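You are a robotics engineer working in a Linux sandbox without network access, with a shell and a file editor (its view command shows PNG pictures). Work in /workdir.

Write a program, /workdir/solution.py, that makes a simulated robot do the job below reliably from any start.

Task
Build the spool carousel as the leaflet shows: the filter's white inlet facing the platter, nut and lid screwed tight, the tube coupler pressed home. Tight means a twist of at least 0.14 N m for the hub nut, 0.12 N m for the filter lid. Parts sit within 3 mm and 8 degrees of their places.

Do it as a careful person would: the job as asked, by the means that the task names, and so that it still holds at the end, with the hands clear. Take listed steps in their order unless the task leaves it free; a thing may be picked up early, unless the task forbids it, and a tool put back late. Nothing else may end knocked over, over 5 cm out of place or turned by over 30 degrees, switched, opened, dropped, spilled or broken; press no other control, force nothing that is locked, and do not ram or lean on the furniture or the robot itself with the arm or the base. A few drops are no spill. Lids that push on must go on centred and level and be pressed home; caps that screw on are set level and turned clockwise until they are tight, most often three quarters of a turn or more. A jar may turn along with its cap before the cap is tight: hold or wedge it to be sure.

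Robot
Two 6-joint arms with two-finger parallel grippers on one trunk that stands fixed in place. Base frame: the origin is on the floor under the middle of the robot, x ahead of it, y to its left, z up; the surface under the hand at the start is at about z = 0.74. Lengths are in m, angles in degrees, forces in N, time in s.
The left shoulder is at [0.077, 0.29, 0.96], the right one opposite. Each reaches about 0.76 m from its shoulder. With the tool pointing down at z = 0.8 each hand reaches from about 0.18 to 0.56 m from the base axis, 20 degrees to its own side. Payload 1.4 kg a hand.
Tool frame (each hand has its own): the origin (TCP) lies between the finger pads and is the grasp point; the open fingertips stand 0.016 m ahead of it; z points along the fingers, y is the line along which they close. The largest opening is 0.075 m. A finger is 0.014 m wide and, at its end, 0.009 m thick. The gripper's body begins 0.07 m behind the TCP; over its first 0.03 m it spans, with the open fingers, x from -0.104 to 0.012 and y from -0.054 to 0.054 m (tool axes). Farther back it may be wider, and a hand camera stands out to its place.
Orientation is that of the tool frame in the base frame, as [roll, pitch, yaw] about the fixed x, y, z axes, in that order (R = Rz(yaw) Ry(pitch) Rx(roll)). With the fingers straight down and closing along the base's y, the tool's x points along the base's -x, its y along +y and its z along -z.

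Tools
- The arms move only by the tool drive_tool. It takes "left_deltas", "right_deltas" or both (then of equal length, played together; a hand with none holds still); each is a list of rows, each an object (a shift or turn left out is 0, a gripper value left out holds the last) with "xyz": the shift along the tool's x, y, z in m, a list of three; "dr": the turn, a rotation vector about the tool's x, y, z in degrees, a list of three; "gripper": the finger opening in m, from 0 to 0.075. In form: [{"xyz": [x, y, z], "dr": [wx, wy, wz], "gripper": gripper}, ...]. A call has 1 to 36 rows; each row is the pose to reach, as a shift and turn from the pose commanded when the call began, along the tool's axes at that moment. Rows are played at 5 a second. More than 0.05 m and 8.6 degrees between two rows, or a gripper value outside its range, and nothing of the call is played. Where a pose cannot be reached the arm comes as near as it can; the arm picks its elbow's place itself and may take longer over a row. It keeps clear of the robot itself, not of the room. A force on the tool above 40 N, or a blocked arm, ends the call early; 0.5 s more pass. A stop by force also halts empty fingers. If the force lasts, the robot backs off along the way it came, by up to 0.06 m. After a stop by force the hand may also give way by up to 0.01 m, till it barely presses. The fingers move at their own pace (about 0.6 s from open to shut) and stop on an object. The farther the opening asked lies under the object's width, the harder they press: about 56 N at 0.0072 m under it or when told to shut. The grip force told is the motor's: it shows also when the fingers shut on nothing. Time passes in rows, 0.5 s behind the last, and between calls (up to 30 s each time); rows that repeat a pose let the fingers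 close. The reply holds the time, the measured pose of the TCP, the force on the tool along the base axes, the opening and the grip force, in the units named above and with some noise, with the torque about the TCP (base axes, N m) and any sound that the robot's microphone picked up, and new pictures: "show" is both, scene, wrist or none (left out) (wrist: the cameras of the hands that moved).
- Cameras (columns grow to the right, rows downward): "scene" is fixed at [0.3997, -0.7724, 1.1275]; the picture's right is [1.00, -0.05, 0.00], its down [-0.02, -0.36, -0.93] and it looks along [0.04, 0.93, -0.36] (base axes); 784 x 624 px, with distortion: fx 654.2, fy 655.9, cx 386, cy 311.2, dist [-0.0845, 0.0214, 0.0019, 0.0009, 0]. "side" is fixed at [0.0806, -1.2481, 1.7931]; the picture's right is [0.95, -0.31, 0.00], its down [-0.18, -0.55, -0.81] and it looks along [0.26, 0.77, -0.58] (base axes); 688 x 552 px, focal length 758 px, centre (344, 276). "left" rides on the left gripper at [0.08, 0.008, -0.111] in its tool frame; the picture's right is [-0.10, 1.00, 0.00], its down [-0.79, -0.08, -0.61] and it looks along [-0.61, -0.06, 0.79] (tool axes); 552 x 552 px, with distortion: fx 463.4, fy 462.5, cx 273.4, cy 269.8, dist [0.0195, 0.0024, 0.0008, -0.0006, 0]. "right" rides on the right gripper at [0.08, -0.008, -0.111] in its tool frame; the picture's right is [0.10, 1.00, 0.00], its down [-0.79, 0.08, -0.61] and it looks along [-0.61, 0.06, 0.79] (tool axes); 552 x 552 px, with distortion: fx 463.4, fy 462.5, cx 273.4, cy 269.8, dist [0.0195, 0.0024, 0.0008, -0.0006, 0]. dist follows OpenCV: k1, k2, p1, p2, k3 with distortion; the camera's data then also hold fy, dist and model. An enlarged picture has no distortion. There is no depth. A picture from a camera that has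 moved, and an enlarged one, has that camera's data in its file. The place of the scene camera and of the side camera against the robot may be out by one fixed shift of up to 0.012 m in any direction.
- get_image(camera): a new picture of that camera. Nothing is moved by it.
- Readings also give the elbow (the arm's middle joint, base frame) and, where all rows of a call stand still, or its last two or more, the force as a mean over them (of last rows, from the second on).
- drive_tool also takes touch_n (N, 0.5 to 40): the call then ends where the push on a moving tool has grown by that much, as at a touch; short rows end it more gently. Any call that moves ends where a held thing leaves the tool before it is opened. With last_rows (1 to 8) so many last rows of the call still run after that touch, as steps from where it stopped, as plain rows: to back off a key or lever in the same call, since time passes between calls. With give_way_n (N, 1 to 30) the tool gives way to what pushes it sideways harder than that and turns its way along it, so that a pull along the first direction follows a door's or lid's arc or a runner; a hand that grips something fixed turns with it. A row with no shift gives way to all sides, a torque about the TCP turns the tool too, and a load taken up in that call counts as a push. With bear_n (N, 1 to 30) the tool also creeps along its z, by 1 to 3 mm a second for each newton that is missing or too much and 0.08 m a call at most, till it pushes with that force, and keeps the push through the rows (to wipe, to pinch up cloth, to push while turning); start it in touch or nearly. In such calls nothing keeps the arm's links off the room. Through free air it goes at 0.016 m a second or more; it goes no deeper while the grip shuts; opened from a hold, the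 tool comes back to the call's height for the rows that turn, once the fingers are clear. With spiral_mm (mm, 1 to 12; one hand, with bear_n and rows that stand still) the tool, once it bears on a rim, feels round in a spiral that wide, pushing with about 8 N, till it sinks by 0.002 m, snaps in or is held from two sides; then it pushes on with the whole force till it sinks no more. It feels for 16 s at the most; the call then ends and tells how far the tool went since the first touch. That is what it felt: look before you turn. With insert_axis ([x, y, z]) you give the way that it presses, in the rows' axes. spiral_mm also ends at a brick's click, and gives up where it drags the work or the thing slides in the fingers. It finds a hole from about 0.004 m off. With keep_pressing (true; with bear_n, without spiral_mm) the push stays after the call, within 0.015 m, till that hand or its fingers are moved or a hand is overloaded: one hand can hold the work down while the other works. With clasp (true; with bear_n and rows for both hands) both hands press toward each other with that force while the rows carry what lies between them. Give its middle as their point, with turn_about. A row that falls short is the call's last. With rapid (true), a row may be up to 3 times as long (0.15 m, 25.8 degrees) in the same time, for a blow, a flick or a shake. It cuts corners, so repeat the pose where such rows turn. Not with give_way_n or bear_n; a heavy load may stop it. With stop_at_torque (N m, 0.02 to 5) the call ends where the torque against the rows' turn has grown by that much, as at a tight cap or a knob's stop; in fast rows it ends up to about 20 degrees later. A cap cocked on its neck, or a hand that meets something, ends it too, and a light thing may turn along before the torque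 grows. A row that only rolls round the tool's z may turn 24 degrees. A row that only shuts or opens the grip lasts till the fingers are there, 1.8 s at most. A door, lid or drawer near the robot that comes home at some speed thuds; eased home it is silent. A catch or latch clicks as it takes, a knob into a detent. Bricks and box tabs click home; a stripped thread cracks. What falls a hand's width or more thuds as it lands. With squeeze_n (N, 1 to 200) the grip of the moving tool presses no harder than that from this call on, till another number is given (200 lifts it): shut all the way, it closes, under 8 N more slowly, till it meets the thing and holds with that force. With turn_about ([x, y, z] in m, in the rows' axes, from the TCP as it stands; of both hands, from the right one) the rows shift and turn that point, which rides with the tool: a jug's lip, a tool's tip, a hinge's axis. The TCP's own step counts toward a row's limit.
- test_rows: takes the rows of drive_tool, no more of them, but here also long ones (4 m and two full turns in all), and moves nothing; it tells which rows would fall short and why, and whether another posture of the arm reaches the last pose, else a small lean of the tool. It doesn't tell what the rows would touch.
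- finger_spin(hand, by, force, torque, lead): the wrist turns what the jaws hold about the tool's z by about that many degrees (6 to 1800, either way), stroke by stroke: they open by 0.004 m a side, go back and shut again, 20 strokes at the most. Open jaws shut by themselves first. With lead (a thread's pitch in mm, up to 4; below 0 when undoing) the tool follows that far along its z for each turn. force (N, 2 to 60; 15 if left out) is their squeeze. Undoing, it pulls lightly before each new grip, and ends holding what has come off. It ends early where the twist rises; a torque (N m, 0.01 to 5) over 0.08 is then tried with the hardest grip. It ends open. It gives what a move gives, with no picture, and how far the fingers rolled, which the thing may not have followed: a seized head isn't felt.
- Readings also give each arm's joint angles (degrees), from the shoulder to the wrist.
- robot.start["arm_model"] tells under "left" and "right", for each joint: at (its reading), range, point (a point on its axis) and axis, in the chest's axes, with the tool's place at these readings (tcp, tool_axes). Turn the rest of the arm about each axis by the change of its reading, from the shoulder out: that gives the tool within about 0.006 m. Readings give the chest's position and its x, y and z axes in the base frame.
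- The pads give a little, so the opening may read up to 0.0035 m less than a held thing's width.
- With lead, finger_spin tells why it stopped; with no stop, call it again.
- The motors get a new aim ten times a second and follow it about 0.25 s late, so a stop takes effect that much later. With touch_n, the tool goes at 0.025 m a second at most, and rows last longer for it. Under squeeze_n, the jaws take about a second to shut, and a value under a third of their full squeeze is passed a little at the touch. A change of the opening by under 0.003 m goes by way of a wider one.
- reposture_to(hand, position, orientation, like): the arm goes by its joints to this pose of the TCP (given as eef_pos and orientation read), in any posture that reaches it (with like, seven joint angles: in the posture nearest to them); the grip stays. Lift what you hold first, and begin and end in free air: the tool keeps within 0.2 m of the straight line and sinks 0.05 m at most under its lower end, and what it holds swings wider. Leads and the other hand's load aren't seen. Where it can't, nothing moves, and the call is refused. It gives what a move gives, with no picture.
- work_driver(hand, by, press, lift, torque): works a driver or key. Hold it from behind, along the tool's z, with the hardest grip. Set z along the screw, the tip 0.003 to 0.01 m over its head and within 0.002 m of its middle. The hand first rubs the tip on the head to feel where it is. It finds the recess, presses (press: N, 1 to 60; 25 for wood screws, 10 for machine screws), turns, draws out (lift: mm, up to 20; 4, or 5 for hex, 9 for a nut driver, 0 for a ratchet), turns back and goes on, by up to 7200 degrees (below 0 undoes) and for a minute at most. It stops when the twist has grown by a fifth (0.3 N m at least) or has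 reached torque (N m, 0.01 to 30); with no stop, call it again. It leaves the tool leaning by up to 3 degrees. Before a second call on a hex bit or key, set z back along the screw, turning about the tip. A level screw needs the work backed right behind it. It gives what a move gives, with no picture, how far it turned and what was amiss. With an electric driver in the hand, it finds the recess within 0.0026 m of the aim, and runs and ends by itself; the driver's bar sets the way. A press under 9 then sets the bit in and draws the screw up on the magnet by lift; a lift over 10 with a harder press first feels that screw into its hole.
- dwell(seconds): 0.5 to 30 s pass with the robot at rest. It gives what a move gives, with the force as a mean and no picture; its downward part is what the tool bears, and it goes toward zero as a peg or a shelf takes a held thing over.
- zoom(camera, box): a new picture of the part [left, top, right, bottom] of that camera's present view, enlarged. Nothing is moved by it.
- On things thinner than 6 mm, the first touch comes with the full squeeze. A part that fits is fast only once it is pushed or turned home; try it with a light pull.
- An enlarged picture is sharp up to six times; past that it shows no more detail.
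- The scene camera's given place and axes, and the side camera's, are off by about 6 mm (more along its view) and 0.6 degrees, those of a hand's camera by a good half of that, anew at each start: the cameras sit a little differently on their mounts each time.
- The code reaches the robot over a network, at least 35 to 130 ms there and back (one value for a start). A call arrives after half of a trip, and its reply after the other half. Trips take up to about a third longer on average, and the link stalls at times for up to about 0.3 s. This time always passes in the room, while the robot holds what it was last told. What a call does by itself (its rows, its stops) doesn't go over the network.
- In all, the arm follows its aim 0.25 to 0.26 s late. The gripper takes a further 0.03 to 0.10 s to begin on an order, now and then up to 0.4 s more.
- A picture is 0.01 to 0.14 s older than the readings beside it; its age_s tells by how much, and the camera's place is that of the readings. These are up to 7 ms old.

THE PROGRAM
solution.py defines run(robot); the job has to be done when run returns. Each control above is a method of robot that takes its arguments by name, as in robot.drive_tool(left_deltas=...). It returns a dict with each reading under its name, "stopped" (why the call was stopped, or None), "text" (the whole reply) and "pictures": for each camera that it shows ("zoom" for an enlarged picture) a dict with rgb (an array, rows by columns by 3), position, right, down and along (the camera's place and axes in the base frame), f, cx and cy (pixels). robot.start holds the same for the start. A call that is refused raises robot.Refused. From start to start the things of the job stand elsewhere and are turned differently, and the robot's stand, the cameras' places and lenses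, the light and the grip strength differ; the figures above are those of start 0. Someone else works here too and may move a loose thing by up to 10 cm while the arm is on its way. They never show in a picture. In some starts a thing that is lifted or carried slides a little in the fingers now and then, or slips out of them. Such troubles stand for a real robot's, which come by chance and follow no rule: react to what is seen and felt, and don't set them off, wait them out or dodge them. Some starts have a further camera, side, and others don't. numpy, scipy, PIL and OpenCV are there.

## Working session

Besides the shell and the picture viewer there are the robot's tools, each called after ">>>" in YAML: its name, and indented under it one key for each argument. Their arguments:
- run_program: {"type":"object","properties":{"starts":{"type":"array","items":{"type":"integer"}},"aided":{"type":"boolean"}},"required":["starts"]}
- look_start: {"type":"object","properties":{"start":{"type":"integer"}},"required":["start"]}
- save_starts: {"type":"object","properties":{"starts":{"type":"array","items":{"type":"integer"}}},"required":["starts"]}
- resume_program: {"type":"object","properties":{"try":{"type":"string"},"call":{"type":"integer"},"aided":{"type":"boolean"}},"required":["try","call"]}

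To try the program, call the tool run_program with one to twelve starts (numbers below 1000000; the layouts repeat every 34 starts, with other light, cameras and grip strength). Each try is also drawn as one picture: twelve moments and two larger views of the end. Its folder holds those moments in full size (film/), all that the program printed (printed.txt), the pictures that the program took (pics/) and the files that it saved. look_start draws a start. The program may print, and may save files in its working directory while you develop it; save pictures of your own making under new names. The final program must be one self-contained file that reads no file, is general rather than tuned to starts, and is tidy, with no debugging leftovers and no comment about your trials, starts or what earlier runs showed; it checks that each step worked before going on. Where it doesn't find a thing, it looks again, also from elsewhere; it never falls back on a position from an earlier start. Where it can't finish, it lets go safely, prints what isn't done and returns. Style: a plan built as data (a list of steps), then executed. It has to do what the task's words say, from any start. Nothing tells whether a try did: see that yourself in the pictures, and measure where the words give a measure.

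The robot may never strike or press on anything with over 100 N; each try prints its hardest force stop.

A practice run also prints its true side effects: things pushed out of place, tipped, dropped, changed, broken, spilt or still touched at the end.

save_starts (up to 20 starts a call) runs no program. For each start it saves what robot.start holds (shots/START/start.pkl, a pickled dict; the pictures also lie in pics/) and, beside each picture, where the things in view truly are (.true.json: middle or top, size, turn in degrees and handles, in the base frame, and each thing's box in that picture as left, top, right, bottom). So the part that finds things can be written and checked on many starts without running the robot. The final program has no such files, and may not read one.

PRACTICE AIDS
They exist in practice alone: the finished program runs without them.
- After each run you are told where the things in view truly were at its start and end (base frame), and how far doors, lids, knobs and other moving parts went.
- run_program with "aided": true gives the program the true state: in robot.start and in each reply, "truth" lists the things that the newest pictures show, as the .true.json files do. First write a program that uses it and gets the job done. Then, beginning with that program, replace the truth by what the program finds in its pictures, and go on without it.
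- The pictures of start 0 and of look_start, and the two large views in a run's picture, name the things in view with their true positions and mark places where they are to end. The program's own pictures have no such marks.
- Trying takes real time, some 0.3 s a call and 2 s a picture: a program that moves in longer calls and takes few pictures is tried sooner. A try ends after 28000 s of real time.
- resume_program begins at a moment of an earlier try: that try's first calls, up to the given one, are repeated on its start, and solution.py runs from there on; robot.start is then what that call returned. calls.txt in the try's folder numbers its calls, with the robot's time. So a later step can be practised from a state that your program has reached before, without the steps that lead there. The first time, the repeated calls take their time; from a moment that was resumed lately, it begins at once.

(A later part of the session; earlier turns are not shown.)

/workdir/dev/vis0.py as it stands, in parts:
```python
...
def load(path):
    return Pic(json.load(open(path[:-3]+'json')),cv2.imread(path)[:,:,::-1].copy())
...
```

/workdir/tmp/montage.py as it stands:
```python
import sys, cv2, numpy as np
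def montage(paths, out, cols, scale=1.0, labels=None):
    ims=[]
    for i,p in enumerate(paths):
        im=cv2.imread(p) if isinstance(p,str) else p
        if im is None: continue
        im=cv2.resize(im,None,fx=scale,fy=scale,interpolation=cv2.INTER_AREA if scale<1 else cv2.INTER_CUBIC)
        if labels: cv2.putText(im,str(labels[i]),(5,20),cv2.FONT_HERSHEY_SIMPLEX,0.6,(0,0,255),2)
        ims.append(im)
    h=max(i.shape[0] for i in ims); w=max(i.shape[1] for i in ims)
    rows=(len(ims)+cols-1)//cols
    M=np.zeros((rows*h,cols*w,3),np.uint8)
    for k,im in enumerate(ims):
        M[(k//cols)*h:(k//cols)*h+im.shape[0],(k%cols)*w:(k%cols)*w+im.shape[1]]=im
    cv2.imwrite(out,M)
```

```bash
cd /workdir; cat src/m_fitting.py src/n_plan.py
```

```text
# ---------------------------------------------------------------------------------------------
# Fitting parts
# ---------------------------------------------------------------------------------------------

GIVE = 0.25 * MM
ATTEMPTS = 12


class Missing(Trouble):
    """A part has been looked for everywhere."""


@dataclass(frozen=True, eq=False)
class Step:
    """One part of the leaflet: it goes to `seat` in the frame of the part `onto`.

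    entry and drop: how far above the seat, in mm, it begins to engage and the fingers let go of it;
    turns: it may be turned by multiples of so many degrees; press: how hard, at the most, it is pressed home, in N;
    snaps or thread: what makes it fast.
    """
    kind: str
    onto: str
    seat: np.ndarray
    entry: float
    drop: float = 0.0
    turns: int = 10
    press: float = 0.0
    snaps: bool = False
    thread: Thread = None


class Fitter(Handler):
    """Puts parts in their places on the base."""

    def __init__(self, robot, plan):
        super().__init__(robot, plan)
        self.plan, self.mishaps = plan, (Trouble, robot.Refused, ValueError, LookupError, cv2.error)

    @property
    def left(self):
        """The steps that are still to be done."""
        return self.plan[len(self.built[1:]):]

    def seat(self, step):
        """The seat of a step's part, as things stand now."""
        return Seat(self.onto(step).pose @ step.seat, step.turns, step.entry * MM, step.drop * MM, 90 * bool(step.thread))

    def onto(self, step):
        return next(t for t in self.built if t.kind == step.onto)

    # Lining up

    def sight_base(self, view, *enlarged):
        """Brings the base's pose up to date from pictures taken in one place; if it has been moved, it is looked for."""
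        base = self.base
        others = in_the_way(view, base.shape, base.pose, self.besides(base))
        level = on_table(base.pose)
        spread = [3 * MM, 3 * MM, 0.8 * MM, 0.2 * DEG, 0.2 * DEG, 2 * DEG]
        fit = fit_edges([view], base.shape, level, spread, 2 * MM, others)
        if fit.share < 0.7:
            fits = [fit_edges([view], base.shape, slide(view, base.shape, level, 0.012, others)[0], spread, 3 * MM, others), fit]
            fit = max(fits, key=lambda fit: fit.share)
        show(view, f'base {fit.share:.2f}', [(base.shape, fit.pose, others)])  #DEV
        log('  base', f'{fit.share:.2f} {fit.seen:.0f}', step_text(fit.pose, base.pose), f'z {(fit.pose[2, 3] - TABLE) / MM:.1f}')  #DEV
        if fit.seen < 25:
            return
        if fit.share < 0.45:
            self.seek_base(self.working)
            raise Trouble('the base was not where it had been')
        if enlarged:
            wide = fit  #DEV
            fit = fit_edges([view, *enlarged], base.shape, fit.pose, spread, 0.6 * MM, others, level)
            log('  close', f'{fit.share:.2f} {fit.seen:.0f}', step_text(fit.pose, wide.pose))  #DEV
        self.shift(base, fit.pose)

    def seek_base(self, arm):
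        """Looks for the base, first from where the hand is and then from higher up."""
        base, load = self.base, self.load
        on_top = [(part.shape, inv(base.pose) @ part.pose) for part in self.built[1:]]
        for view in self.looks(arm, base.middle, 6, (0.3, 0.38), load):
            carried = [(load.part.shape, arm.pose @ load.held)] if load else []
            fit = find_pushed_base(view, on_table(base.pose), lambda B: carried + [(shape, B @ local) for shape, local in on_top])
            log('  base found', f'{fit.share:.2f} {fit.seen:.0f}', step_text(fit.pose, base.pose))  #DEV
            if fit.share > 0.62 and fit.seen > 60:
                self.shift(base, on_table(fit.pose))
                return

    def sight_built(self, part, view=None):
        """Brings up to date the pose of a part on the base, which may have turned, from an enlarged picture."""
        spread = [1 * MM, 1 * MM, 0.2 * MM, 0.3 * DEG, 0.3 * DEG, 5 * DEG]
        fit = self.measure(self.working, part, spread=spread, reach=0.002, view=view)
        if fit:
            self.shift(part, fit.pose)

    def line_up(self, step, turn):
        """Measures the load and its seat afresh. Gives the tool's pose that puts it in the seat."""
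        load, onto = self.load, self.onto(step)
        arm, part = load.arm, load.part
        load.feel()
        wide, entry = arm.look(), raised(self.seat(step).pose, step.entry * MM)[:3, 3]
        view = arm.zoom((part.middle + entry) / 2, part.shape.size + np.linalg.norm(part.middle - entry) / 2 + 0.006)
        self.sight_load(view)
        self.sight_base(wide, view)
        if onto is not self.base:
            self.sight_built(onto, None if onto.shape.size > 0.05 else view)
        seat = self.seat(step).pose @ turn
        if step.turns == 10:
            seat = seat @ spin(heading(inv(seat) @ part.pose))
        return seat @ inv(load.held)

    # Putting in

    def insert(self, step):
        """Puts the load in its seat. A miss tells how high it sits in the fingers, which pictures tell less well."""
        load, entry = self.load, step.entry * MM
        arm = load.arm
        if step.drop and step.kind != 'ball':
            tips = apply(inv(load.held), FINGERTIPS)[:, 2].min() / MM
            step = replace(step, drop=step.drop + max(load.hold.tips - tips, 0))
        turn = self.carry(self.seat(step))
        for _ in range(5):
            T = self.line_up(step, turn)
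            arm.descend(raised(T, entry + 5 * MM), 1.2 * MM, load.held[:3, 3])
            log('  settled', arm.error(T, load.held[:3, 3]) / MM)  #DEV
            T = self.line_up(step, turn)
            log('  before', arm.error(T, load.held[:3, 3]) / MM, 'q3 %.0f' % (arm.q[2] / DEG))  #DEV
            load.part.wound = 0
            self.lower(step, T)
            if self.fasten(step, T):
                return
            log('  MISS')  #DEV
            excess, sight = entry - 0.5 * MM - load.height(T), unit(arm.camera[:3, 3] - load.held[:3, 3])
            if abs(excess) < max(5 * MM, load.part.shape.height / 7):
                load.expected = load.held = shifted(load.held, 0.7 * excess * sight / max(arm.pose[2, :3] @ sight, 0.5))
                load.felt = True
            self.back_out(step, T)
        raise Misfit(f'the {step.kind} does not go in')

    def back_out(self, step, T):
        arm = self.load.arm
        arm.goal = arm.pose
        arm.glide(above(arm, arm.pose, step.entry * MM + 0.014 - self.load.height(T)), 0.008, hold=2, free=False, show=True)

    def sink(self, T, height, pace):
        """Lowers the load to some height above its seat. Tells whether it got there."""
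        load = self.load
        load.arm.glide(raised(T, height), pace, hold=2, free=False)
        log(f'  sunk to {height / MM:.0f}:', load.arm.error(T, load.held[:3, 3]) / MM, load.arm.reading('wrist_force'), sound(load.arm))  #DEV
        return load.height(T) < height + 2.5 * MM

    def lower(self, step, T):
        """Lowers the load slowly through the mouth of its seat and, if it goes in, the rest of the way."""
        first = step.entry - 8 if step.thread else step.entry / 2 if step.snaps else max(step.entry - 6, step.drop)
        if self.sink(T, first * MM, 0.003) and first > step.drop and not (step.thread or step.snaps):
            self.sink(T, step.drop * MM, 0.008)

    def fasten(self, step, T):
        """Brings a load that is in the mouth of its seat home. Tells whether it is far enough in to be let go."""
        load = self.load
        if step.thread:
            return self.screw(step.thread, T)
        if step.press:
            return self.press_home(step, T)
        if step.drop + 2.5 < load.height(T) / MM < step.entry - 4:
            self.press(T, 7)
            self.sink(T, step.drop * MM, 0.004)
        return load.height(T) < max(step.entry - 7, step.drop + (4.5 if step.kind == 'ball' else 2.5)) * MM

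    def press_home(self, step, T):
        """Presses the load into its seat. While it sticks in the mouth of a deep one, it is rocked to and fro."""
        load = self.load
        for tilt in (0,) if step.snaps else (0, 3, -3, 6, -6):
            if load.height(T) < max(step.entry - 1.5, 8) * MM:
                self.press(T @ load.held @ pose(rot(load.held[1, :3] * tilt * DEG)) @ inv(load.held), step.press)
                if load.part.fast or load.height(T) < step.entry / 3 * MM:
                    return True
        return False

    def press(self, T, force):
        """Presses the load down harder and harder, up to some force, till it is down or has snapped in. Then eases off."""
        load = self.load
        for push in range(3, int(force) + 1, 4):
            snapped = load.part.fast
            if load.height(T) < -5 * MM - push * GIVE:
                raise Misfit(f'nothing bears the {load.part.kind}')
            load.push([T], push)
            log('  press', push, load.arm.error(T, load.held[:3, 3]) / MM, load.arm.reading('wrist_force'), sound(load.arm))  #DEV
            if snapped or push > 7 and not load.part.fast and load.height(T) < -3 * MM:
                break
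        load.push([T], 0)
        log('  eased', load.arm.error(T, load.held[:3, 3]) / MM)  #DEV

    def screw(self, thread, T):
        """Screws the load tight. If it jams early or never gets tight, it is screwed off again."""
        load = self.load
        for force in (6, 3):
            load.push([T], force)
            log('  bear', force, load.arm.error(T, load.held[:3, 3]) / MM)  #DEV
        if load.height(T) > thread.mouth * MM:
            return False
        try:
            winder = Winder(load, thread, T, self.room(load.arm, load.part))
            if winder.tighten() and load.part.wound > 0.6 * thread.angle:
                load.part.fast = True
                winder.relax()
            else:
                winder.undo()
        except self.mishaps:
            self.release()
            raise
        return load.part.fast

    # Checking

    def examine(self, step, part):
        """Looks for a part in its seat, if need be from several sides. Takes its pose and tells whether it is there."""
        arm = self.working if apart(self.working.pose, part.pose) < 0.08 else self.nearest_first(part.middle)[0]
        rises = [0] if part.kind == 'ball' else [0, 3, 7, 12]
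        spread = [0.6 * MM, 0.6 * MM, (max(rises) + 0.1) * MM, 2 * DEG, 2 * DEG, 10 * DEG]
        part.pose = self.seated(step, part.pose)
        for view in self.looks(arm, part.middle, 3, (0.18, 0.22)):
            self.built.append(part)
            try:
                self.sight_base(view)
                if part.kind == 'ball':
                    self.sight_built(self.onto(step))
            finally:
                self.built.remove(part)
            view = arm.zoom(part.middle + UP * 0.004, part.shape.size + 0.014)
            fit = self.measure(arm, part, [raised(part.pose, rise * MM) for rise in rises], spread, 0.002, view, 0.4)
            if fit:
                part.pose = raised(self.seated(step, fit.pose), fit.pose[2, 3] - part.pose[2, 3])
                return True
        return False

    def seated(self, step, T):
        """The pose of a step's part in its seat, turned as it is at T."""
        seat = self.seat(step).pose
        return seat @ spin(heading(inv(seat) @ T))

    def in_seat(self, step, part):
        """Tells whether a part is thought to be in its seat, the right way round, if not all the way down."""
        seat = self.seat(step).pose
        turn = wrap(heading(inv(seat) @ part.pose), step.turns * DEG)
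        return part.wound > 0 or part.upright and apart(part.pose, seat) < 4 * MM and abs(turn) < 20 * DEG

    def inspect(self, step, part):
        """Checks that a part that has been let go is in its seat. Tells whether it is all the way down."""
        if not self.examine(step, part) and not part.fast:
            self.lose(part)
            raise Trouble(f'the {part.kind} did not stay in its place')
        return part.fast or part.pose[2, 3] - self.seat(step).pose[2, 3] < (3.5 + step.drop / 2) * MM

    def refasten(self, step, part):
        """Takes hold of a part that is in its seat but not home, and brings it there."""
        self.seize(part, self.seat(step), *self.choose(part, self.seat(step), self.arms)[1:])
        T = self.seated(step, part.pose) @ inv(self.load.held)
        if not self.fasten(step, T):
            self.back_out(step, T)
            self.insert(step)

    # Carrying out a step

    def attempt(self, step):
        """Goes on with a step from wherever its part is: on the table, in the hand or already in its seat."""
        if self.load is None and step.kind in self.missing():
            self.seek(step)
        part = next((t for t in self.loose(step.kind) if self.in_seat(step, t)), None)
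        if self.load is None and part is None:
            self.fetch(step.kind, self.seat(step))
        if self.load and not self.load.part.fast:
            self.insert(step)
        elif self.load is None and not part.fast and (not self.inspect(step, part) or step.press or step.thread):
            self.refasten(step, part)
        if self.load:
            part = self.load.part
            self.load.feel()
            self.release()
        if not self.inspect(step, part) or not self.in_seat(step, part):
            raise Trouble(f'the {part.kind} does not sit right')
        if step.snaps and not part.fast and len(self.tried) < 3:
            raise Trouble(f'the {part.kind} has not snapped in')
        part.pose = self.seated(step, part.pose)
        self.built.append(part)
        self.tried = []

    def seek(self, step):
        """Looks for a part that is missing: on the table, unless another of its kind is at hand, and then in its seat."""
        if not self.loose(step.kind):
            self.recover(step.kind, self.base.middle)
        part = Thing(step.kind, self.seat(step).pose)
        if step.kind in self.missing() and self.examine(step, part):
            self.things.append(part)
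        if not self.loose(step.kind):
            raise Missing(f'the {step.kind} is not to be seen')

    def recheck(self):
        """Looks whether the part that was fitted last still sits right; if not, its step is left to be done again."""
        if self.built[1:] and not self.built[-1].fast:
            part = self.built.pop()
            if self.inspect(self.left[0], part):
                self.built.append(part)

    def regain(self, step, mishap):
        """Sets things right after a mishap, so that a step can be attempted again."""
        arm, load = self.working, self.load
        if arm is None:
            return
        arm.take(arm.robot.dwell(seconds=1.0))
        if load is None:
            self.withdraw(arm, self.top_at(arm.pose, 0.04))
        elif load.gone:
            self.release()
            in_seat = load.part.kind == step.kind and apart(load.part.pose, self.seat(step).pose) < 0.03
            if not (in_seat and self.examine(step, load.part)):
                self.lose(load.part)
        elif not load.part.fast:
            load.mishaps += 1
            if load.mishaps > 2 or isinstance(mishap, Misfit) or load.part.kind != step.kind:
                self.put_aside()
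                self.recheck()

    def build(self):
        """Carries out the plan, step by step. After a mishap a step is attempted again, up to ATTEMPTS times."""
        mishap, failures = None, Counter()
        while self.left:
            step = self.left[0]
            try:
                if mishap:
                    self.regain(step, mishap)
                log('STEP', self.left[0].kind, 't', max(arm.reply['t'] for arm in self.arms))  #DEV
                self.attempt(self.left[0])
                mishap = None
            except self.mishaps as error:
                log('TROUBLE', error if isinstance(error, Trouble) else traceback.format_exc())  #DEV
                mishap = error
                failures[step] += 3 if isinstance(error, Missing) else 1
                if failures[step] >= ATTEMPTS:
                    raise

    def finish(self):
        """Sets down whatever is still held, and takes the hand away."""
        with suppress(*self.mishaps):
            if self.load and not self.load.gone and not self.load.part.fast:
                self.put_aside()
        with suppress(*self.mishaps):
            if self.load:
                self.release()
        with suppress(*self.mishaps):
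            if self.working:
                self.park(self.working)


# ---------------------------------------------------------------------------------------------
# The plan
# ---------------------------------------------------------------------------------------------

PLAN = [
    Step('cage', 'base', at(z=6), entry=61),
    *[Step('ball', 'cage', at(turn=pocket) @ at(42), entry=4, drop=4) for pocket in range(0, 360, 60)],
    Step('platter', 'base', at(z=25), entry=42),
    Step('adapter', 'platter', at(z=4), entry=22),
    Step('bearing', 'base', at(z=44), entry=23, drop=5.7),
    Step('washer', 'base', at(z=51), entry=16, drop=6.5),
    Step('nut', 'base', at(z=53), entry=14, thread=Thread(length=8, pitch=1.25, mouth=9.3, twist=0.14)),
    Step('post', 'base', at(120, 0, 6), entry=20, turns=90, press=11),
    Step('housing', 'base', at(120, 0, 72), entry=14, turns=360, press=11),
    Step('felt', 'housing', at(z=18), entry=20, drop=12),
    Step('lid', 'housing', at(z=32), entry=6, thread=Thread(length=3, pitch=1.5, mouth=6.5, twist=0.12, play=6)),
    Step('coupler', 'lid', at(z=6.7), entry=6, press=27, snaps=True),
]


def run(robot):
    fitter = Fitter(robot, PLAN)
    try:
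        fitter.prepare()
        fitter.build()
    except fitter.mishaps as mishap:
        print(f'Stopped: {mishap}.')
    finally:
        fitter.finish()
    print('Not fitted: ' + ', '.join(step.kind for step in fitter.left) + '.' if fitter.left else 'The carousel is built.')
```

```bash
cd /workdir; awk -F'[][]' '$2>=590 && $2<=680' runs/042_start151/log.txt | cut -c1-200; ls runs/042_start151/ | head -30; ls runs/042_start151/ | grep -E '_6[0-4][0-9]|^6[0-4]' | head -60
```

```text
[590]   turn 734 at -74 [ 0.13 -1.05  1.82] [0.5 1.2 8. ] [-0.01  0.01  0.22] 
[591]   turn 737 at -77 [ 0.05 -0.88  1.47] [-0.8 -0.2  8.5] [-0.03 -0.02  0.23] 
[592]   turn 740 at -80 [-0.52 -0.9   1.16] [3.4 2.7 9.3] [-0.02  0.07  0.24] 
[593]   turn 743 at -83 [-0.66 -0.59  0.18] [-4.  -2.   7.7] [0.06 0.01 0.17] 
[594]   turn 746 at -86 [-1.71 -0.43  0.11] [-0.3 -0.6  8.1] [ 0.   -0.01  0.16] 
[595]   turn 749 at -89 [-1.79 -0.4  -0.25] [-4.6 -3.   8.8] [0.02 0.02 0.25] 
[596]   turn 752 at -92 [-1.62 -0.18  0.32] [3.9 4.1 8.7] [-0.03 -0.02  0.26] 
[597]   turn 755 at -95 [-1.85 -0.   -0.28] [-0.4 -0.6  8.4] [ 0.08 -0.02  0.28] 
[598]   turn 758 at -98 [-1.85  0.15  0.27] [1.7 2.3 8.5] [0.01 0.02 0.26] 
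[599]   turn 761 at -101 [-2.18  0.3   0.25] [3.5 3.  7.9] [ 0.02 -0.02  0.33] 
[600]   turn 764 at -104 [-2.81  0.4  -0.02] [3.7 3.3 8.4] [ 0.07 -0.06  0.4 ] 
[601]   turn 761 at -101 [-1.74  0.61  1.32] [-5.5 -4.7  1.9] [ 0.02 -0.05  0.2 ] 
[602]   turn 758 at -98 [-1.86  0.25  1.72] [-3.9 -1.2  1.3] [-0.03 -0.04  0.05] 
[603]   turn 755 at -95 [-1.57 -0.32  1.84] [-2.2 -2.2  0.4] [0.   0.03 0.07] 
[604]   turn 752 at -92 [-1.86 -0.56  1.66] [-0.1 -0.3  1.4] [-0.03  0.    0.  ] 
[605]   turn 746 at -86 [-1.33  0.09  1.74] [-4.4 -3.6  0.9] [-0.04  0.03 -0.04] 
[607]   base 0.84 160 (1.0 -0.5 0.9 | -0.1 -0.2 -0.0) z 0.4
[608]   measure lid 0.98 0.99 81 (0.6 0.2 -0.1 | 0.2 -0.0 4.5)
[608] STEP coupler t 1134.6
[608] coupler right 2.26 at 433 -200 766 yaw -1 pitch 10 
[610]   measure coupler 0.92 0.97 126 (0.3 0.2 -0.1 | 0.1 -0.1 0.6)
[610]   grasp 2.27 at 432 -197 766 yaw 1 pitch 10
[613]   measure coupler 0.95 0.97 126 (1.3 -1.9 -0.0 | -0.1 -0.2 -1.4)
[613]   grasp 2.27 at 433 -199 766 yaw -1 pitch 10
[615]   down [-0.21  0.15  0.28] q3 100
[616]   shut 12.6 37.0 [ 0.04 -0.01  0.59]
[617]   put 1.04 at 405 1 906 yaw 47 pitch 10
[619]   held 0.84 103 (-0.3 0.0 -0.2 | -0.4 1.3 0.6)
[619]   base 0.89 192 (0.3 0.3 0.3 | 0.1 0.0 -0.0) z 0.8
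[619]   close 0.86 267 (-0.0 0.1 0.1 | -0.0 -0.1 -0.0)
[619]   measure lid 0.88 0.97 71 (0.4 0.1 -0.1 | 0.1 0.2 0.0)
[620]   settled [-0.68 -0.29 10.1 ]
[622]   held 0.87 118 (-0.6 0.4 -0.0 | -0.4 1.3 1.5)
[622]   base 0.88 189 (-0.3 -0.4 -0.3 | 0.0 0.1 -0.1) z 0.5
[622]   close 0.85 211 (-0.0 0.1 0.2 | 0.1 -0.0 0.0)
[622]   measure lid 0.96 0.96 61 (0.3 0.3 -0.2 | -0.2 -0.1 -0.1)
[622]   before [-0.96 -0.13 10.85] q3 60
[623]   sunk to 3: [ 0.87 -0.58  4.83] [1.7 2.3 4.1] 
[624]   press 3 [-1.92 -1.76  4.73] [-4.9 -4.3  2. ] 
[625]   press 7 [-4.12 -2.11  3.24] [-3.8 -3.8  6.1] 
[626]   press 11 [-4.07 -2.58  2.52] [-2.8 -0.9 10.6] 
[627]   press 15 [-5.4  -3.84  1.37] [-0.5  0.2 16.5] 
[628]   press 19 [-6.42 -4.96 -4.96] [-1.3 -0.8 18. ] 
[629]   eased [ 1.5   1.81 -0.66]
[631]   base 0.85 145 (-0.5 -0.2 -1.3 | -0.1 0.2 0.1) z -0.6
[632]   measure coupler 0.74 0.92 131 (0.8 1.0 5.7 | -3.7 3.8 -1.7)
[632] TROUBLE the coupler does not sit right
[634] STEP coupler t 1176.7
[634]   base 0.84 139 (-0.0 0.6 0.5 | 0.1 0.0 0.0) z -0.2
[635]   measure coupler 0.76 0.94 127 (-0.3 -0.1 7.9 | -3.6 4.1 2.1)
[639]   measure coupler 0.38 0.65 127 (-0.4 1.4 0.1 | 0.3 -0.1 14.8)
[639]   measure coupler 0.63 0.97 40 (66.7 -18.7 -109.9 | -6.9 13.5 21.8)
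[639]   grasp 2.63 at 404 4 884 yaw 4 pitch 10
[642]   measure coupler 0.42 0.63 126 (0.9 -0.8 -0.0 | 0.1 0.0 3.7)
[642]   measure coupler 0.31 0.81 95 (93.4 4.0 -117.6 | -0.0 0.1 -53.7)
[642]   measure coupler 0.36 0.74 106 (94.9 2.9 -109.8 | -6.1 -20.0 22.2)
[642]   grasp 2.69 at 405 3 884 yaw 7 pitch 10
[648]   down [-1.13  1.09 -0.62] q3 64
[649]   shut 12.5 35.7 [-0.74  0.77  0.08]
[650]   put 1.28 at 405 5 904 yaw -43 pitch 10
[652]   held 0.42 108 (0.7 0.8 0.2 | -0.8 0.7 0.5)
[652]   slid 0.60 117 (1.0 0.4 -3.3 | -0.9 10.5 3.7)
[652]   base 0.90 143 (1.4 -1.9 0.5 | 0.0 -0.2 0.1) z 0.4
[652]   close 0.89 209 (0.1 0.0 0.3 | 0.1 -0.1 -0.0)
[652]   measure lid 0.17 0.66 77 (-1.1 2.4 0.0 | 0.1 0.0 -10.2)
[657]   settled [ 3.97 -3.89 15.94]
[659]   held 0.66 120 (0.1 -0.3 -0.5 | -0.3 0.7 -0.3)
[659]   slid 0.75 120 (0.4 -0.4 -0.8 | -0.4 1.1 -1.2)
[659]   base 0.77 68 (-2.0 0.5 -2.8 | 0.2 0.4 0.0) z -2.1
[659]   close 0.77 68 (0.0 -0.0 -0.1 | 0.0 -0.0 0.0)
[659]   measure lid 0.15 0.59 79 (2.3 -1.4 -0.1 | -0.1 0.0 -2.6)
[659]   before [ 5.17 -4.64 18.3 ] q3 86
[660]   sunk to 3: [10.71 -8.63 15.8 ] [ 0.8 -0.2  4. ] 
[660]   MISS
[662]   held 0.67 118 (0.2 0.1 0.1 | -0.1 0.3 1.4)
[662]   slid 0.68 119 (2.0 -0.1 -0.7 | -0.3 0.2 1.1)
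[662]   base 1.00 19 (1.4 -0.2 2.4 | -0.3 -0.3 -0.3) z 0.3
[662]   measure lid 0.15 0.15 81 (-2.6 0.8 0.0 | 0.1 -0.0 5.1)
[667]   settled [ 5.94 -4.83 18.47]
[669]   held 0.70 118 (0.4 0.1 0.1 | -0.0 0.2 1.1)
[669]   slid 0.74 118 (0.7 0.1 -0.1 | 0.1 0.6 1.3)
[669]   base 0.79 50 (0.1 -0.7 0.4 | -0.1 -0.1 0.0) z -1.7
[669]   close 0.79 50 (-0.1 0.0 0.0 | -0.0 0.0 0.0)
[669]   measure lid 0.17 0.57 79 (2.6 -1.7 0.0 | -0.1 0.1 -2.1)
[669]   before [ 6.14 -4.6  17.84] q3 88
[670]   sunk to 3: [11.52 -9.23 15.49] [-2.2  3.2  1.7] 
[670]   MISS
[672]   held 0.73 113 (0.4 0.5 0.0 | 0.2 0.4 1.9)
[672]   slid 0.76 113 (0.6 0.5 -0.2 | 0.1 0.8 2.6)
[672]   base 0.94 16 (1.5 0.6 1.7 | -0.2 -0.1 -0.2) z 0.1
[672]   measure lid 0.13 0.18 81 (-2.6 2.0 -0.0 | -0.0 -0.1 -7.5)
[677]   settled [ 5.22 -3.47 18.17]
[679]   held 0.64 119 (0.1 0.1 0.1 | 0.1 -0.0 0.8)
[679]   slid 0.71 119 (0.3 -0.0 -0.0 | 0.1 0.3 -0.1)
[679]   base 0.64 61 (-0.6 0.5 0.6 | 0.0 0.0 0.1) z -1.1
[679]   close 0.59 61 (-0.5 0.1 0.5 | 0.0 0.1 0.1)
[679]   measure lid 0.17 0.56 79 (1.1 -0.4 0.0 | -0.0 -0.1 -2.6)
[679]   before [ 5.36 -4.2  17.24] q3 88
[680]   sunk to 3: [ 8.78 -7.23 15.76] [-2.1  3.3  2.2] 
[680]   MISS
calls.txt
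dbg
film
film.png
fits.pkl
log.txt
pics
printed.txt
rec.pkl
rec1.pkl
rec2.pkl
rec3.pkl
solution.py
```

```bash
cd /workdir; cat src/k_handling.py; cat dev/mm.py
```

```text
# ---------------------------------------------------------------------------------------------
# Taking parts up and setting them down
# ---------------------------------------------------------------------------------------------

class Misfit(Trouble):
    """The load cannot go to its seat the way it is held."""


@dataclass(eq=False)
class Load:
    """A part in a hand. In the tool's frame, `held` is its pose as last seen and `expected` as known otherwise;
    `felt` tells that its height there has been found by touch, and `mishaps` how many it has been through."""
    arm: Arm
    part: Thing
    hold: Hold
    held: np.ndarray
    expected: np.ndarray
    width: float
    felt: bool = False
    mishaps: int = 0

    @property
    def spheres(self):
        dots = apply(self.held, self.part.shape.dots[::4])
        return np.c_[dots, np.full(len(dots), 2 * MM)]

    @property
    def gone(self):
        return self.arm.width < max(self.width - 0.005, self.width / 2)

    def update(self):
        self.part.pose = self.arm.pose @ self.held

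    def feel(self):
        """Checks that the part is still in the fingers."""
        self.update()
        if self.gone:
            raise Trouble(f'the {self.part.kind} slipped out of the fingers')

    def height(self, T):
        """How far the part is above where it would be with the tool at T."""
        return self.arm.error(T, self.held[:3, 3])[2]

    def push(self, path, force):
        """Moves along a path, at the height at which the part is now, while pushing it down."""
        push, height = -UP * force, self.height(path[0])
        torque = np.cross(path[-1][:3, :3] @ self.held[:3, 3], push)
        self.arm.follow([raised(T, height) for T in path], hold=1, free=False, wrench=np.r_[push, torque])
        self.part.fast |= 'snap' in str(self.arm.reply.get('heard'))


class Handler(Bench):
    """Takes parts up, carries them and sets them down."""

    def __init__(self, robot, plan):
        super().__init__(robot, plan)
        self.load, self.tried = None, []

    def choose(self, part, seat, arms, near=None):
        """The (cost, arm, grasp) that best takes a part to a seat; `near` is a tool pose to keep to."""
        table, options = grasps(part, self.besides(part)), []
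        for arm, end in product(arms, either_end(part)):
            poses, room = part.pose @ end @ table, self.room(arm, part)
            costs = taking_effort(arm, part.hold, poses, room)
            rows = np.isfinite(costs).any(1)
            if part.kind == 'ball':
                costs += putting_effort(arm, part.hold, grasps(part, []), seat, room).min()
            else:
                costs[rows] += best_turned(putting_effort(arm, part.hold, table[rows], seat, room), seat.turns)
            for tried_arm, T in self.tried:
                if tried_arm is arm and np.linalg.norm(T[:3, 3] - part.middle) < 0.05:
                    costs += 3 * np.exp(-4 * unlike(poses, T) ** 2)
            change = 0 if near is None else 3 * np.minimum(unlike(poses, near), 0.5)
            best = np.unravel_index((costs + change).argmin(), costs.shape)
            options.append((costs[best], arm, end @ table[best]))
        return min(options, key=lambda option: option[0])

    def over(self, arm, part, grasp, gap):
        """The tool's pose for a grasp, raised till the fingertips are `gap` above the part and what it sits on."""
        T = part.pose @ grasp
        return above(arm, T, self.top_at(part.pose, 0.01) + gap - apply(T, FINGERTIPS)[:, 2].min())

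    def top_at(self, T, radius):
        """The height of the highest thing that stands within some radius of a pose."""
        return max((t.top for t in self.things if apart(t.pose, T) < radius and t.kind not in ('leaflet', 'tray')), default=TABLE)

    def approach(self, part, seat, arm, grasp):
        """Brings the open fingers just over a part. Gives the grasp, now chosen from close by, that takes it to a seat."""
        T = self.over(arm, part, grasp, 0.025)
        lookouts = np.array([above(arm, T, height) for height in np.arange(0, 0.1, 0.01)])
        clear = self.room(arm).clearance(lookouts, hull(WIDE_OPEN)) > 0.012
        self.go(arm, lookouts[(clear * (2 - behind_shelf(arm, lookouts, part.middle))).argmax()], WIDE_OPEN)
        self.track_around(arm.look(), part)
        self.locate(arm, part, 0.01)
        grasp = self.hover(part, seat, arm)
        if behind_shelf(arm, arm.pose[None], part.middle).all():
            return grasp
        self.locate(arm, part, 0.003)
        return self.hover(part, seat, arm)

    def hover(self, part, seat, arm):
        """Chooses a grasp like the one that the hand is set for, and takes the fingers just over the part for it."""
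        cost, _, grasp = self.choose(part, seat, [arm], arm.goal)
        log('  grasp', f'{cost:.2f}', tool_text(part.pose @ grasp))  #DEV
        if cost == np.inf:
            raise Trouble(f'there is no room to take the {part.kind}')
        if arm.width > part.hold.opening + 0.003:
            arm.grip(part.hold.opening)
        T = self.over(arm, part, grasp, 0.006)
        change = difference(T, arm.goal)
        if np.linalg.norm(change[3:]) > 12 * DEG:
            self.go(arm, T, show=False)
        elif np.linalg.norm(change[:3]) > 3 * MM or np.linalg.norm(change[3:]) > 3 * DEG:
            arm.glide(T, 0.015, hold=1)
        return grasp

    def seize(self, part, seat, arm, grasp):
        """Shuts the fingers on a part, in such a way that it can go to a seat."""
        try:
            grasp = self.approach(part, seat, arm, grasp)
        finally:
            T, hold = part.pose @ grasp, part.hold
            self.tried.append((arm, T))
        for tolerance in (3, 4, 5):
            arm.descend(T, 1.2 * MM, PAD)
            log('  down', arm.error(T, PAD) / MM, 'q3 %.0f' % (arm.q[2] / DEG))  #DEV
            if arm.error(T, PAD)[2] > (hold.slack + 2.5) * MM:
                break
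            if np.linalg.norm(arm.error(T, PAD)[:2]) > tolerance * MM:
                continue
            before = arm.pose
            arm.grip(0, squeeze_n=hold.squeeze)
            log('  shut', f'{arm.width / MM:.1f}', arm.reading('gripper_force'), arm.error(T, PAD) / MM)  #DEV
            gripped = max(hold.width - 4, 1) < arm.width / MM < hold.width + 1.5
            if gripped and arm.error(T, PAD)[2] < hold.slack * MM:
                tool = nudged(before, difference(arm.pose, before) * 0.7)
                held = inv(tool) @ part.pose @ either_end(part)[int(grasp[2, 2] > 0)]
                held = pose(swing(held[:3, 2], held[:3, 2] * [1, 0, 1]) @ held[:3, :3], held[:3, 3] * [1, 0, 1])
                self.load = Load(arm, part, hold, held, held, arm.width)
                return
            arm.grip(hold.opening)
            if not gripped:
                break
        raise Trouble(f'the fingers did not get hold of the {part.kind}')

    def lift(self):
        arm = self.load.arm
        arm.follow([above(arm, arm.goal, 0.035 * t) for t in eased(3)], hold=1, free=False)
        self.load.feel()

    def sight_load(self, view):
        """Measures how the load sits in the fingers; it may have slid or tipped in them."""
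        load = self.load
        load.update()
        part, shape, across = load.part, load.part.shape, unit(view.tool[:3, 1] * [1, 1, 0])
        others, expected = in_the_way(view, shape, part.pose, self.besides(part)), view.tool @ load.expected
        axes, pad = np.kron(np.eye(2), np.c_[np.cross(across, UP), across, UP]), apply(view.tool, PAD)
        freedom = lever(expected[:3, 3] - pad) @ axes * np.repeat([MM, DEG], 3)
        firm, loose = (freedom * np.square(spread) @ freedom.T
                       for spread in ([0.8, 0.4, 0.6, 0.6, 1.5, 3], [2.5, 0.4, 4, 1, 6, 4]))
        tried = [slide(view, shape, part.pose @ spin(turn), 0.003, others) for turn in shape.turns if abs(turn) < 7 * DEG]
        fit = fit_edges([view], shape, max(tried, key=lambda pair: pair[1])[0], firm, 1.2 * MM, others, expected)
        moved = np.linalg.norm(fit.pose[:3, 3] - expected[:3, 3]) > 2.5 * MM
        log('  held', f'{fit.share:.2f} {fit.seen:.0f}', step_text(fit.pose, expected, axes))  #DEV
        if moved or fit.share < 0.8:
            if part.kind == 'post':
                shifts = [axes[:3, :3] @ [ahead * MM, 0, -sink * MM]
                          for ahead, sink in product(range(-6, 7, 3), range(-6, 13, 2))]
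                slid = fit_rod(view, shape, expected, shifts, loose, others, 0.04 if load.felt else 0.008)
            else:
                guesses = [nudged(pose(p=pad), axes @ [ahead * MM, 0, -sink * MM, 0, tilt * DEG, 0]) @ shifted(expected, -pad)
                           for ahead, sink, tilt in product((-5, 0, 5), (-4, 0, 4, 8, 12), (-10, 0, 10))]
                slid = best_fit(view, shape, [slide(view, shape, T, 0.003, others) for T in guesses], loose, others, expected)
            log('  slid', f'{slid.share:.2f} {slid.seen:.0f}', step_text(slid.pose, expected, axes))  #DEV
            if slid.share > max(0.45, fit.share + (-0.02 if moved else 0.08)):
                fit, load.expected = slid, inv(view.tool) @ slid.pose
        if part.kind == 'housing' and (turned := best_turn(view, fit, firm, others, 39)) is not fit:
            log('  slid', f'{turned.share:.2f} {turned.seen:.0f}', step_text(turned.pose, expected, axes), 'TURNED')  #DEV
            fit, load.expected = turned, inv(view.tool) @ turned.pose
        show(view, f'held {part.kind} {fit.share:.2f}', [(shape, fit.pose, others)])  #DEV
        if fit.share < load.hold.shown:
            raise Misfit(f'the {part.kind} does not sit in the fingers as it should')
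        load.held, part.pose = inv(view.tool) @ fit.pose, fit.pose

    def carry(self, seat):
        """Carries the load over a seat. Gives the turn about the seat's axis with which it is to go in."""
        load = self.load
        arm, part, turns = load.arm, load.part, np.array([spin(yaw * DEG) for yaw in YAWS])
        room = self.room(arm, part)
        if part.kind == 'ball':
            table, middle = grasps(Thing('ball', seat.pose), []), part.shape.middle
            R = table[:, 0][putting_effort(arm, load.hold, table, seat, room).min(1).argmin()][:3, :3].T
            load.held = load.expected = pose(R, apply(load.held, middle) - R @ middle)
        costs = putting_effort(arm, load.hold, turns @ inv(load.held), replace(seat, drop=seat.drop + 1.5 * MM), room)
        costs[YAWS % seat.turns > 0] = np.inf
        if costs.min() == np.inf:
            raise Misfit(f'there is no room to put the {part.kind} down')
        turn = turns[costs.argmin()]
        nearby = [t.top for t in self.built if apart(t.pose, seat.pose) < 0.06]
        height = max([seat.entry + HOVER] + [top + 0.008 - seat.pose[2, 3] for top in nearby])
        T = above(arm, seat.pose @ turn @ inv(load.held), height)
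        log('  put', f'{costs.min():.2f}', tool_text(T))  #DEV
        self.go(arm, T, load=load)
        load.feel()
        return turn

    def release(self):
        """Lets go of the load, opening as far as there is room and not so far as to jam, and lifts the hand clear of it."""
        load, self.load = self.load, None
        arm, part = load.arm, load.part
        load.update()
        room, openings = self.room(arm, part), np.minimum((load.hold.width + np.array([20, 14, 8])) * MM, WIDE_OPEN)
        gaps = np.array([room.clearance(arm.pose, hull(opening))[0] for opening in openings])
        opening = openings[(gaps > min(4 * MM, gaps[-1] - 0.5 * MM)).argmax()]
        arm.grip(opening)
        if arm.width < opening - 1.5 * MM:
            log('  JAMMED', opening, arm.width)  #DEV
            arm.grip((arm.width + load.width) / 2)
        self.withdraw(arm, self.top_at(part.pose, 0.01))

    def withdraw(self, arm, height):
        """Lifts a hand straight up till its fingertips are above some height."""
        T = arm.pose
        rise = max(height + 0.012 - apply(T, [0, 0, 0.016])[2], 0.005)
        arm.follow([above(arm, T, rise * t) for t in eased(rise / 0.012)], hold=2, show=True)

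    def free_seats(self, part):
        """Some free places on the table, among the other parts, where a part may be set down."""
        points = level_grid(0.02, bounds=((0.24, 0.58), (-0.36, 0.42))).reshape(-1, 3)
        points = points[(points[:, :2] @ self.area.equations[:, :2].T + self.area.equations[:, 2]).max(1) < 0.02]
        boxes = [box for t in self.besides(part) if t.kind != 'leaflet' for box in footprints(t.shape, t.pose)]
        gaps = Room(boxes + self.clutter, self.all('leaflet')[0].pose, self.wall).distance(points) - part.shape.radius
        merit = np.minimum(gaps, 0.03 + 1.4 * part.shape.middle[2]) - 0.1 * np.linalg.norm(points[:, :2] - [0.38, 0], axis=1)
        seats = []
        for i in np.argsort(-merit):
            if gaps[i] > 0.012 and len(seats) < 6 and all(np.linalg.norm(points[i] - s.pose[:3, 3]) > 0.07 for s in seats):
                seats.append(Seat(pose(p=points[i])))
        return seats

    def set_down(self, seat):
        """Sets the load down on the table."""
        load = self.load
        arm, part = load.arm, load.part
        turn = self.carry(seat)
        with suppress(Misfit):
            self.sight_load(arm.zoom(part.middle, part.shape.size + 0.01))
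        T = seat.pose @ turn @ inv(load.held)
        arm.glide(raised(T, 0.005), 0.01, hold=1)
        arm.glide(raised(T, -0.002), 0.003, hold=1, free=False)
        self.release()
        part.pose = shifted(seat.pose @ turn, (part.pose[:3, 3] - seat.pose[:3, 3]) * [1, 1, 0])

    def put_aside(self):
        """Sets the load down on any free place that the hand gets to."""
        for seat in self.free_seats(self.load.part):
            with suppress(Misfit):
                return self.set_down(seat)
        raise Trouble(f'there is no free place for the {self.load.part.kind}')

    def ways(self, part, seat):
        """The (cost, arm, grasp, part, place) of each way to begin: directly, or by moving the part or a tall neighbour."""
        tall = [t for t in self.besides(part, *self.built)
                if t.kind == 'post' and min(apart(t.pose, T) for T in (part.pose, seat.pose)) < 0.16]
        options = [(*self.choose(part, seat, self.arms), part, seat)]
        for mover in [part] + tall:
            was, places = mover.pose, self.free_seats(mover)
            if mover is part and (seat.turns == 360 or not part.upright):
                rest = shifted(was, -np.r_[part.middle[:2], floor_under(part.middle, self.things)])
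                turned = [Seat(place.pose @ spin(turn * DEG) @ rest, 360) for place in places for turn in range(0, 360, 45)]
                places = turned if part.upright else places + turned
            for place in places:
                cost, arm, grasp = self.choose(mover, place, self.arms)
                if cost < options[0][0]:
                    mover.pose = place.pose
                    cost = 0.4 * cost + self.choose(part, seat, self.arms)[0] + {'washer': 10, 'post': 3}.get(mover.kind, 2)
                    mover.pose = was
                    options.append((cost, arm, grasp, mover, place))
        return options

    def fetch(self, kind, seat):
        """Picks up a part for a seat; where that is awkward or out of reach, after a detour."""
        for _ in range(4):
            options = [(*self.choose(part, seat, self.arms), part, seat) for part in self.loose(kind)]
            best = min(options, key=lambda option: option[0])
            if best[0] > AWKWARD:
                self.scrutinize(best[3])
                best = min(self.ways(best[3], seat), key=lambda option: option[0])
            cost, arm, grasp, part, place = best
            log(part.kind, arm.name, f'{cost:.2f}', tool_text(part.pose @ grasp), f'VIA {place.pose[:2, 3]}' * (place is not seat))  #DEV
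            if cost == np.inf:
                raise Trouble(f'the {kind} is out of reach')
            self.seize(part, place, arm, grasp)
            self.lift()
            if place is seat:
                return
            self.set_down(place)
        raise Trouble(f'the {kind} could not be brought within reach')
"""mm.py run:call[:pat] ... -> montage"""
import sys,glob,cv2;sys.path.insert(0,'/workdir/tmp')
from montage import montage
F=[]
for a in sys.argv[1:]:
    r,c,*p=a.split(':');r=r.replace('s','_start')
    for n in c.split(','): F+=sorted(glob.glob(f'/workdir/runs/{r}/dbg/{int(n):04d}*{p[0] if p else ""}*'))
I=[cv2.resize(cv2.imread(f),(552,552)) for f in F];n=len(I);c=2 if n<=4 else 3 if n<=9 else 4 if n<=16 else 6
montage(I,'/workdir/tmp/m.png',c,min(1,1400/552/c));print(n)
```

```bash
cd /workdir; export OMP_NUM_THREADS=1; python3 dev/mm.py 042s151:622,631,632,635,639,642,652,659; ls runs/042_start151/dbg | grep -E '^06[2-5]'; sed -n '620,660p' runs/042_start151/calls.txt | cut -c1-200
```

```text
17
0622_178_held.jpg
0622_179_base.jpg
0622_180_lid.jpg
0631_181_base.jpg
0632_182_coupler.jpg
0634_183_base.jpg
0635_184_coupler.jpg
0639_185_coupler.jpg
0639_186_coupler.jpg
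0642_187_coupler.jpg
0642_188_coupler.jpg
0642_189_coupler.jpg
0652_190_held.jpg
0652_191_base.jpg
0652_192_lid.jpg
0659_193_held.jpg
0659_194_base.jpg
0659_195_lid.jpg
620 1159.2 s drive_tool
621 1159.3 s get_image
622 1159.4 s zoom
623 1162.0 s drive_tool
624 1163.0 s drive_tool
625 1164.0 s drive_tool
626 1165.0 s drive_tool
627 1166.0 s drive_tool
628 1167.0 s drive_tool
629 1168.1 s drive_tool
630 1169.7 s drive_tool
631 1171.9 s drive_tool
632 1172.1 s zoom
633 1175.5 s dwell
634 1176.7 s drive_tool
635 1177.0 s zoom
636 1184.1 s drive_tool
637 1184.8 s reposture_to
638 1188.9 s drive_tool
639 1189.4 s zoom
640 1196.3 s drive_tool
641 1198.5 s drive_tool
642 1198.6 s zoom
643 1204.5 s drive_tool
644 1206.7 s drive_tool
645 1208.2 s drive_tool
646 1209.8 s drive_tool
647 1211.4 s drive_tool
648 1213.0 s drive_tool
649 1214.4 s drive_tool
650 1216.0 s drive_tool
651 1219.1 s drive_tool
652 1219.2 s zoom
653 1221.7 s drive_tool
654 1223.2 s drive_tool
655 1224.8 s drive_tool
656 1226.4 s drive_tool
657 1228.1 s drive_tool
658 1228.1 s get_image
659 1228.3 s zoom
660 1231.1 s drive_tool
```

View /workdir/tmp/m.png

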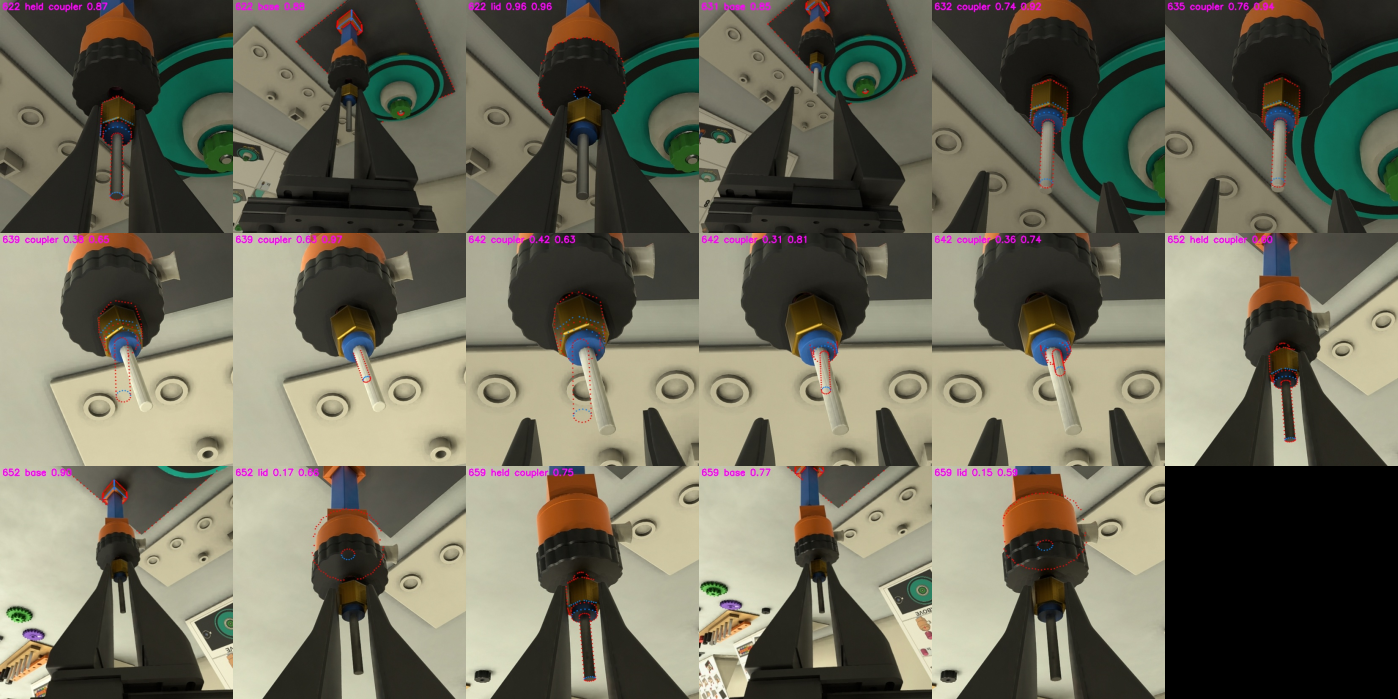

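```bash
cd /workdir; export OMP_NUM_THREADS=1; python3 dev/mm.py 042s151:632:coupler 042s151:639:185 042s151:642:187 042s151:652:lid; ls runs/042_start151/film; grep -n -i -E 'snap|heard' runs/042_start151/log.txt | head; python3 - <<'E'
import pickle
r=pickle.load(open('/workdir/runs/042_start151/rec3.pkl','rb'))
print(type(r), len(r))
x=r[0] if isinstance(r,list) else list(r.items())[0]
print(type(x), str(x)[:600])
E
```

```text
4
00_0s.png
01_39s.png
02_97s.png
03_153s.png
04_217s.png
05_320s.png
06_453s.png
07_625s.png
08_865s.png
09_1012s.png
10_1184s.png
11_1371s.png
<class 'tuple'> 3Traceback (most recent call last):
  File "<stdin>", line 4, in <module>
AttributeError: 'tuple' object has no attribute 'items'
```

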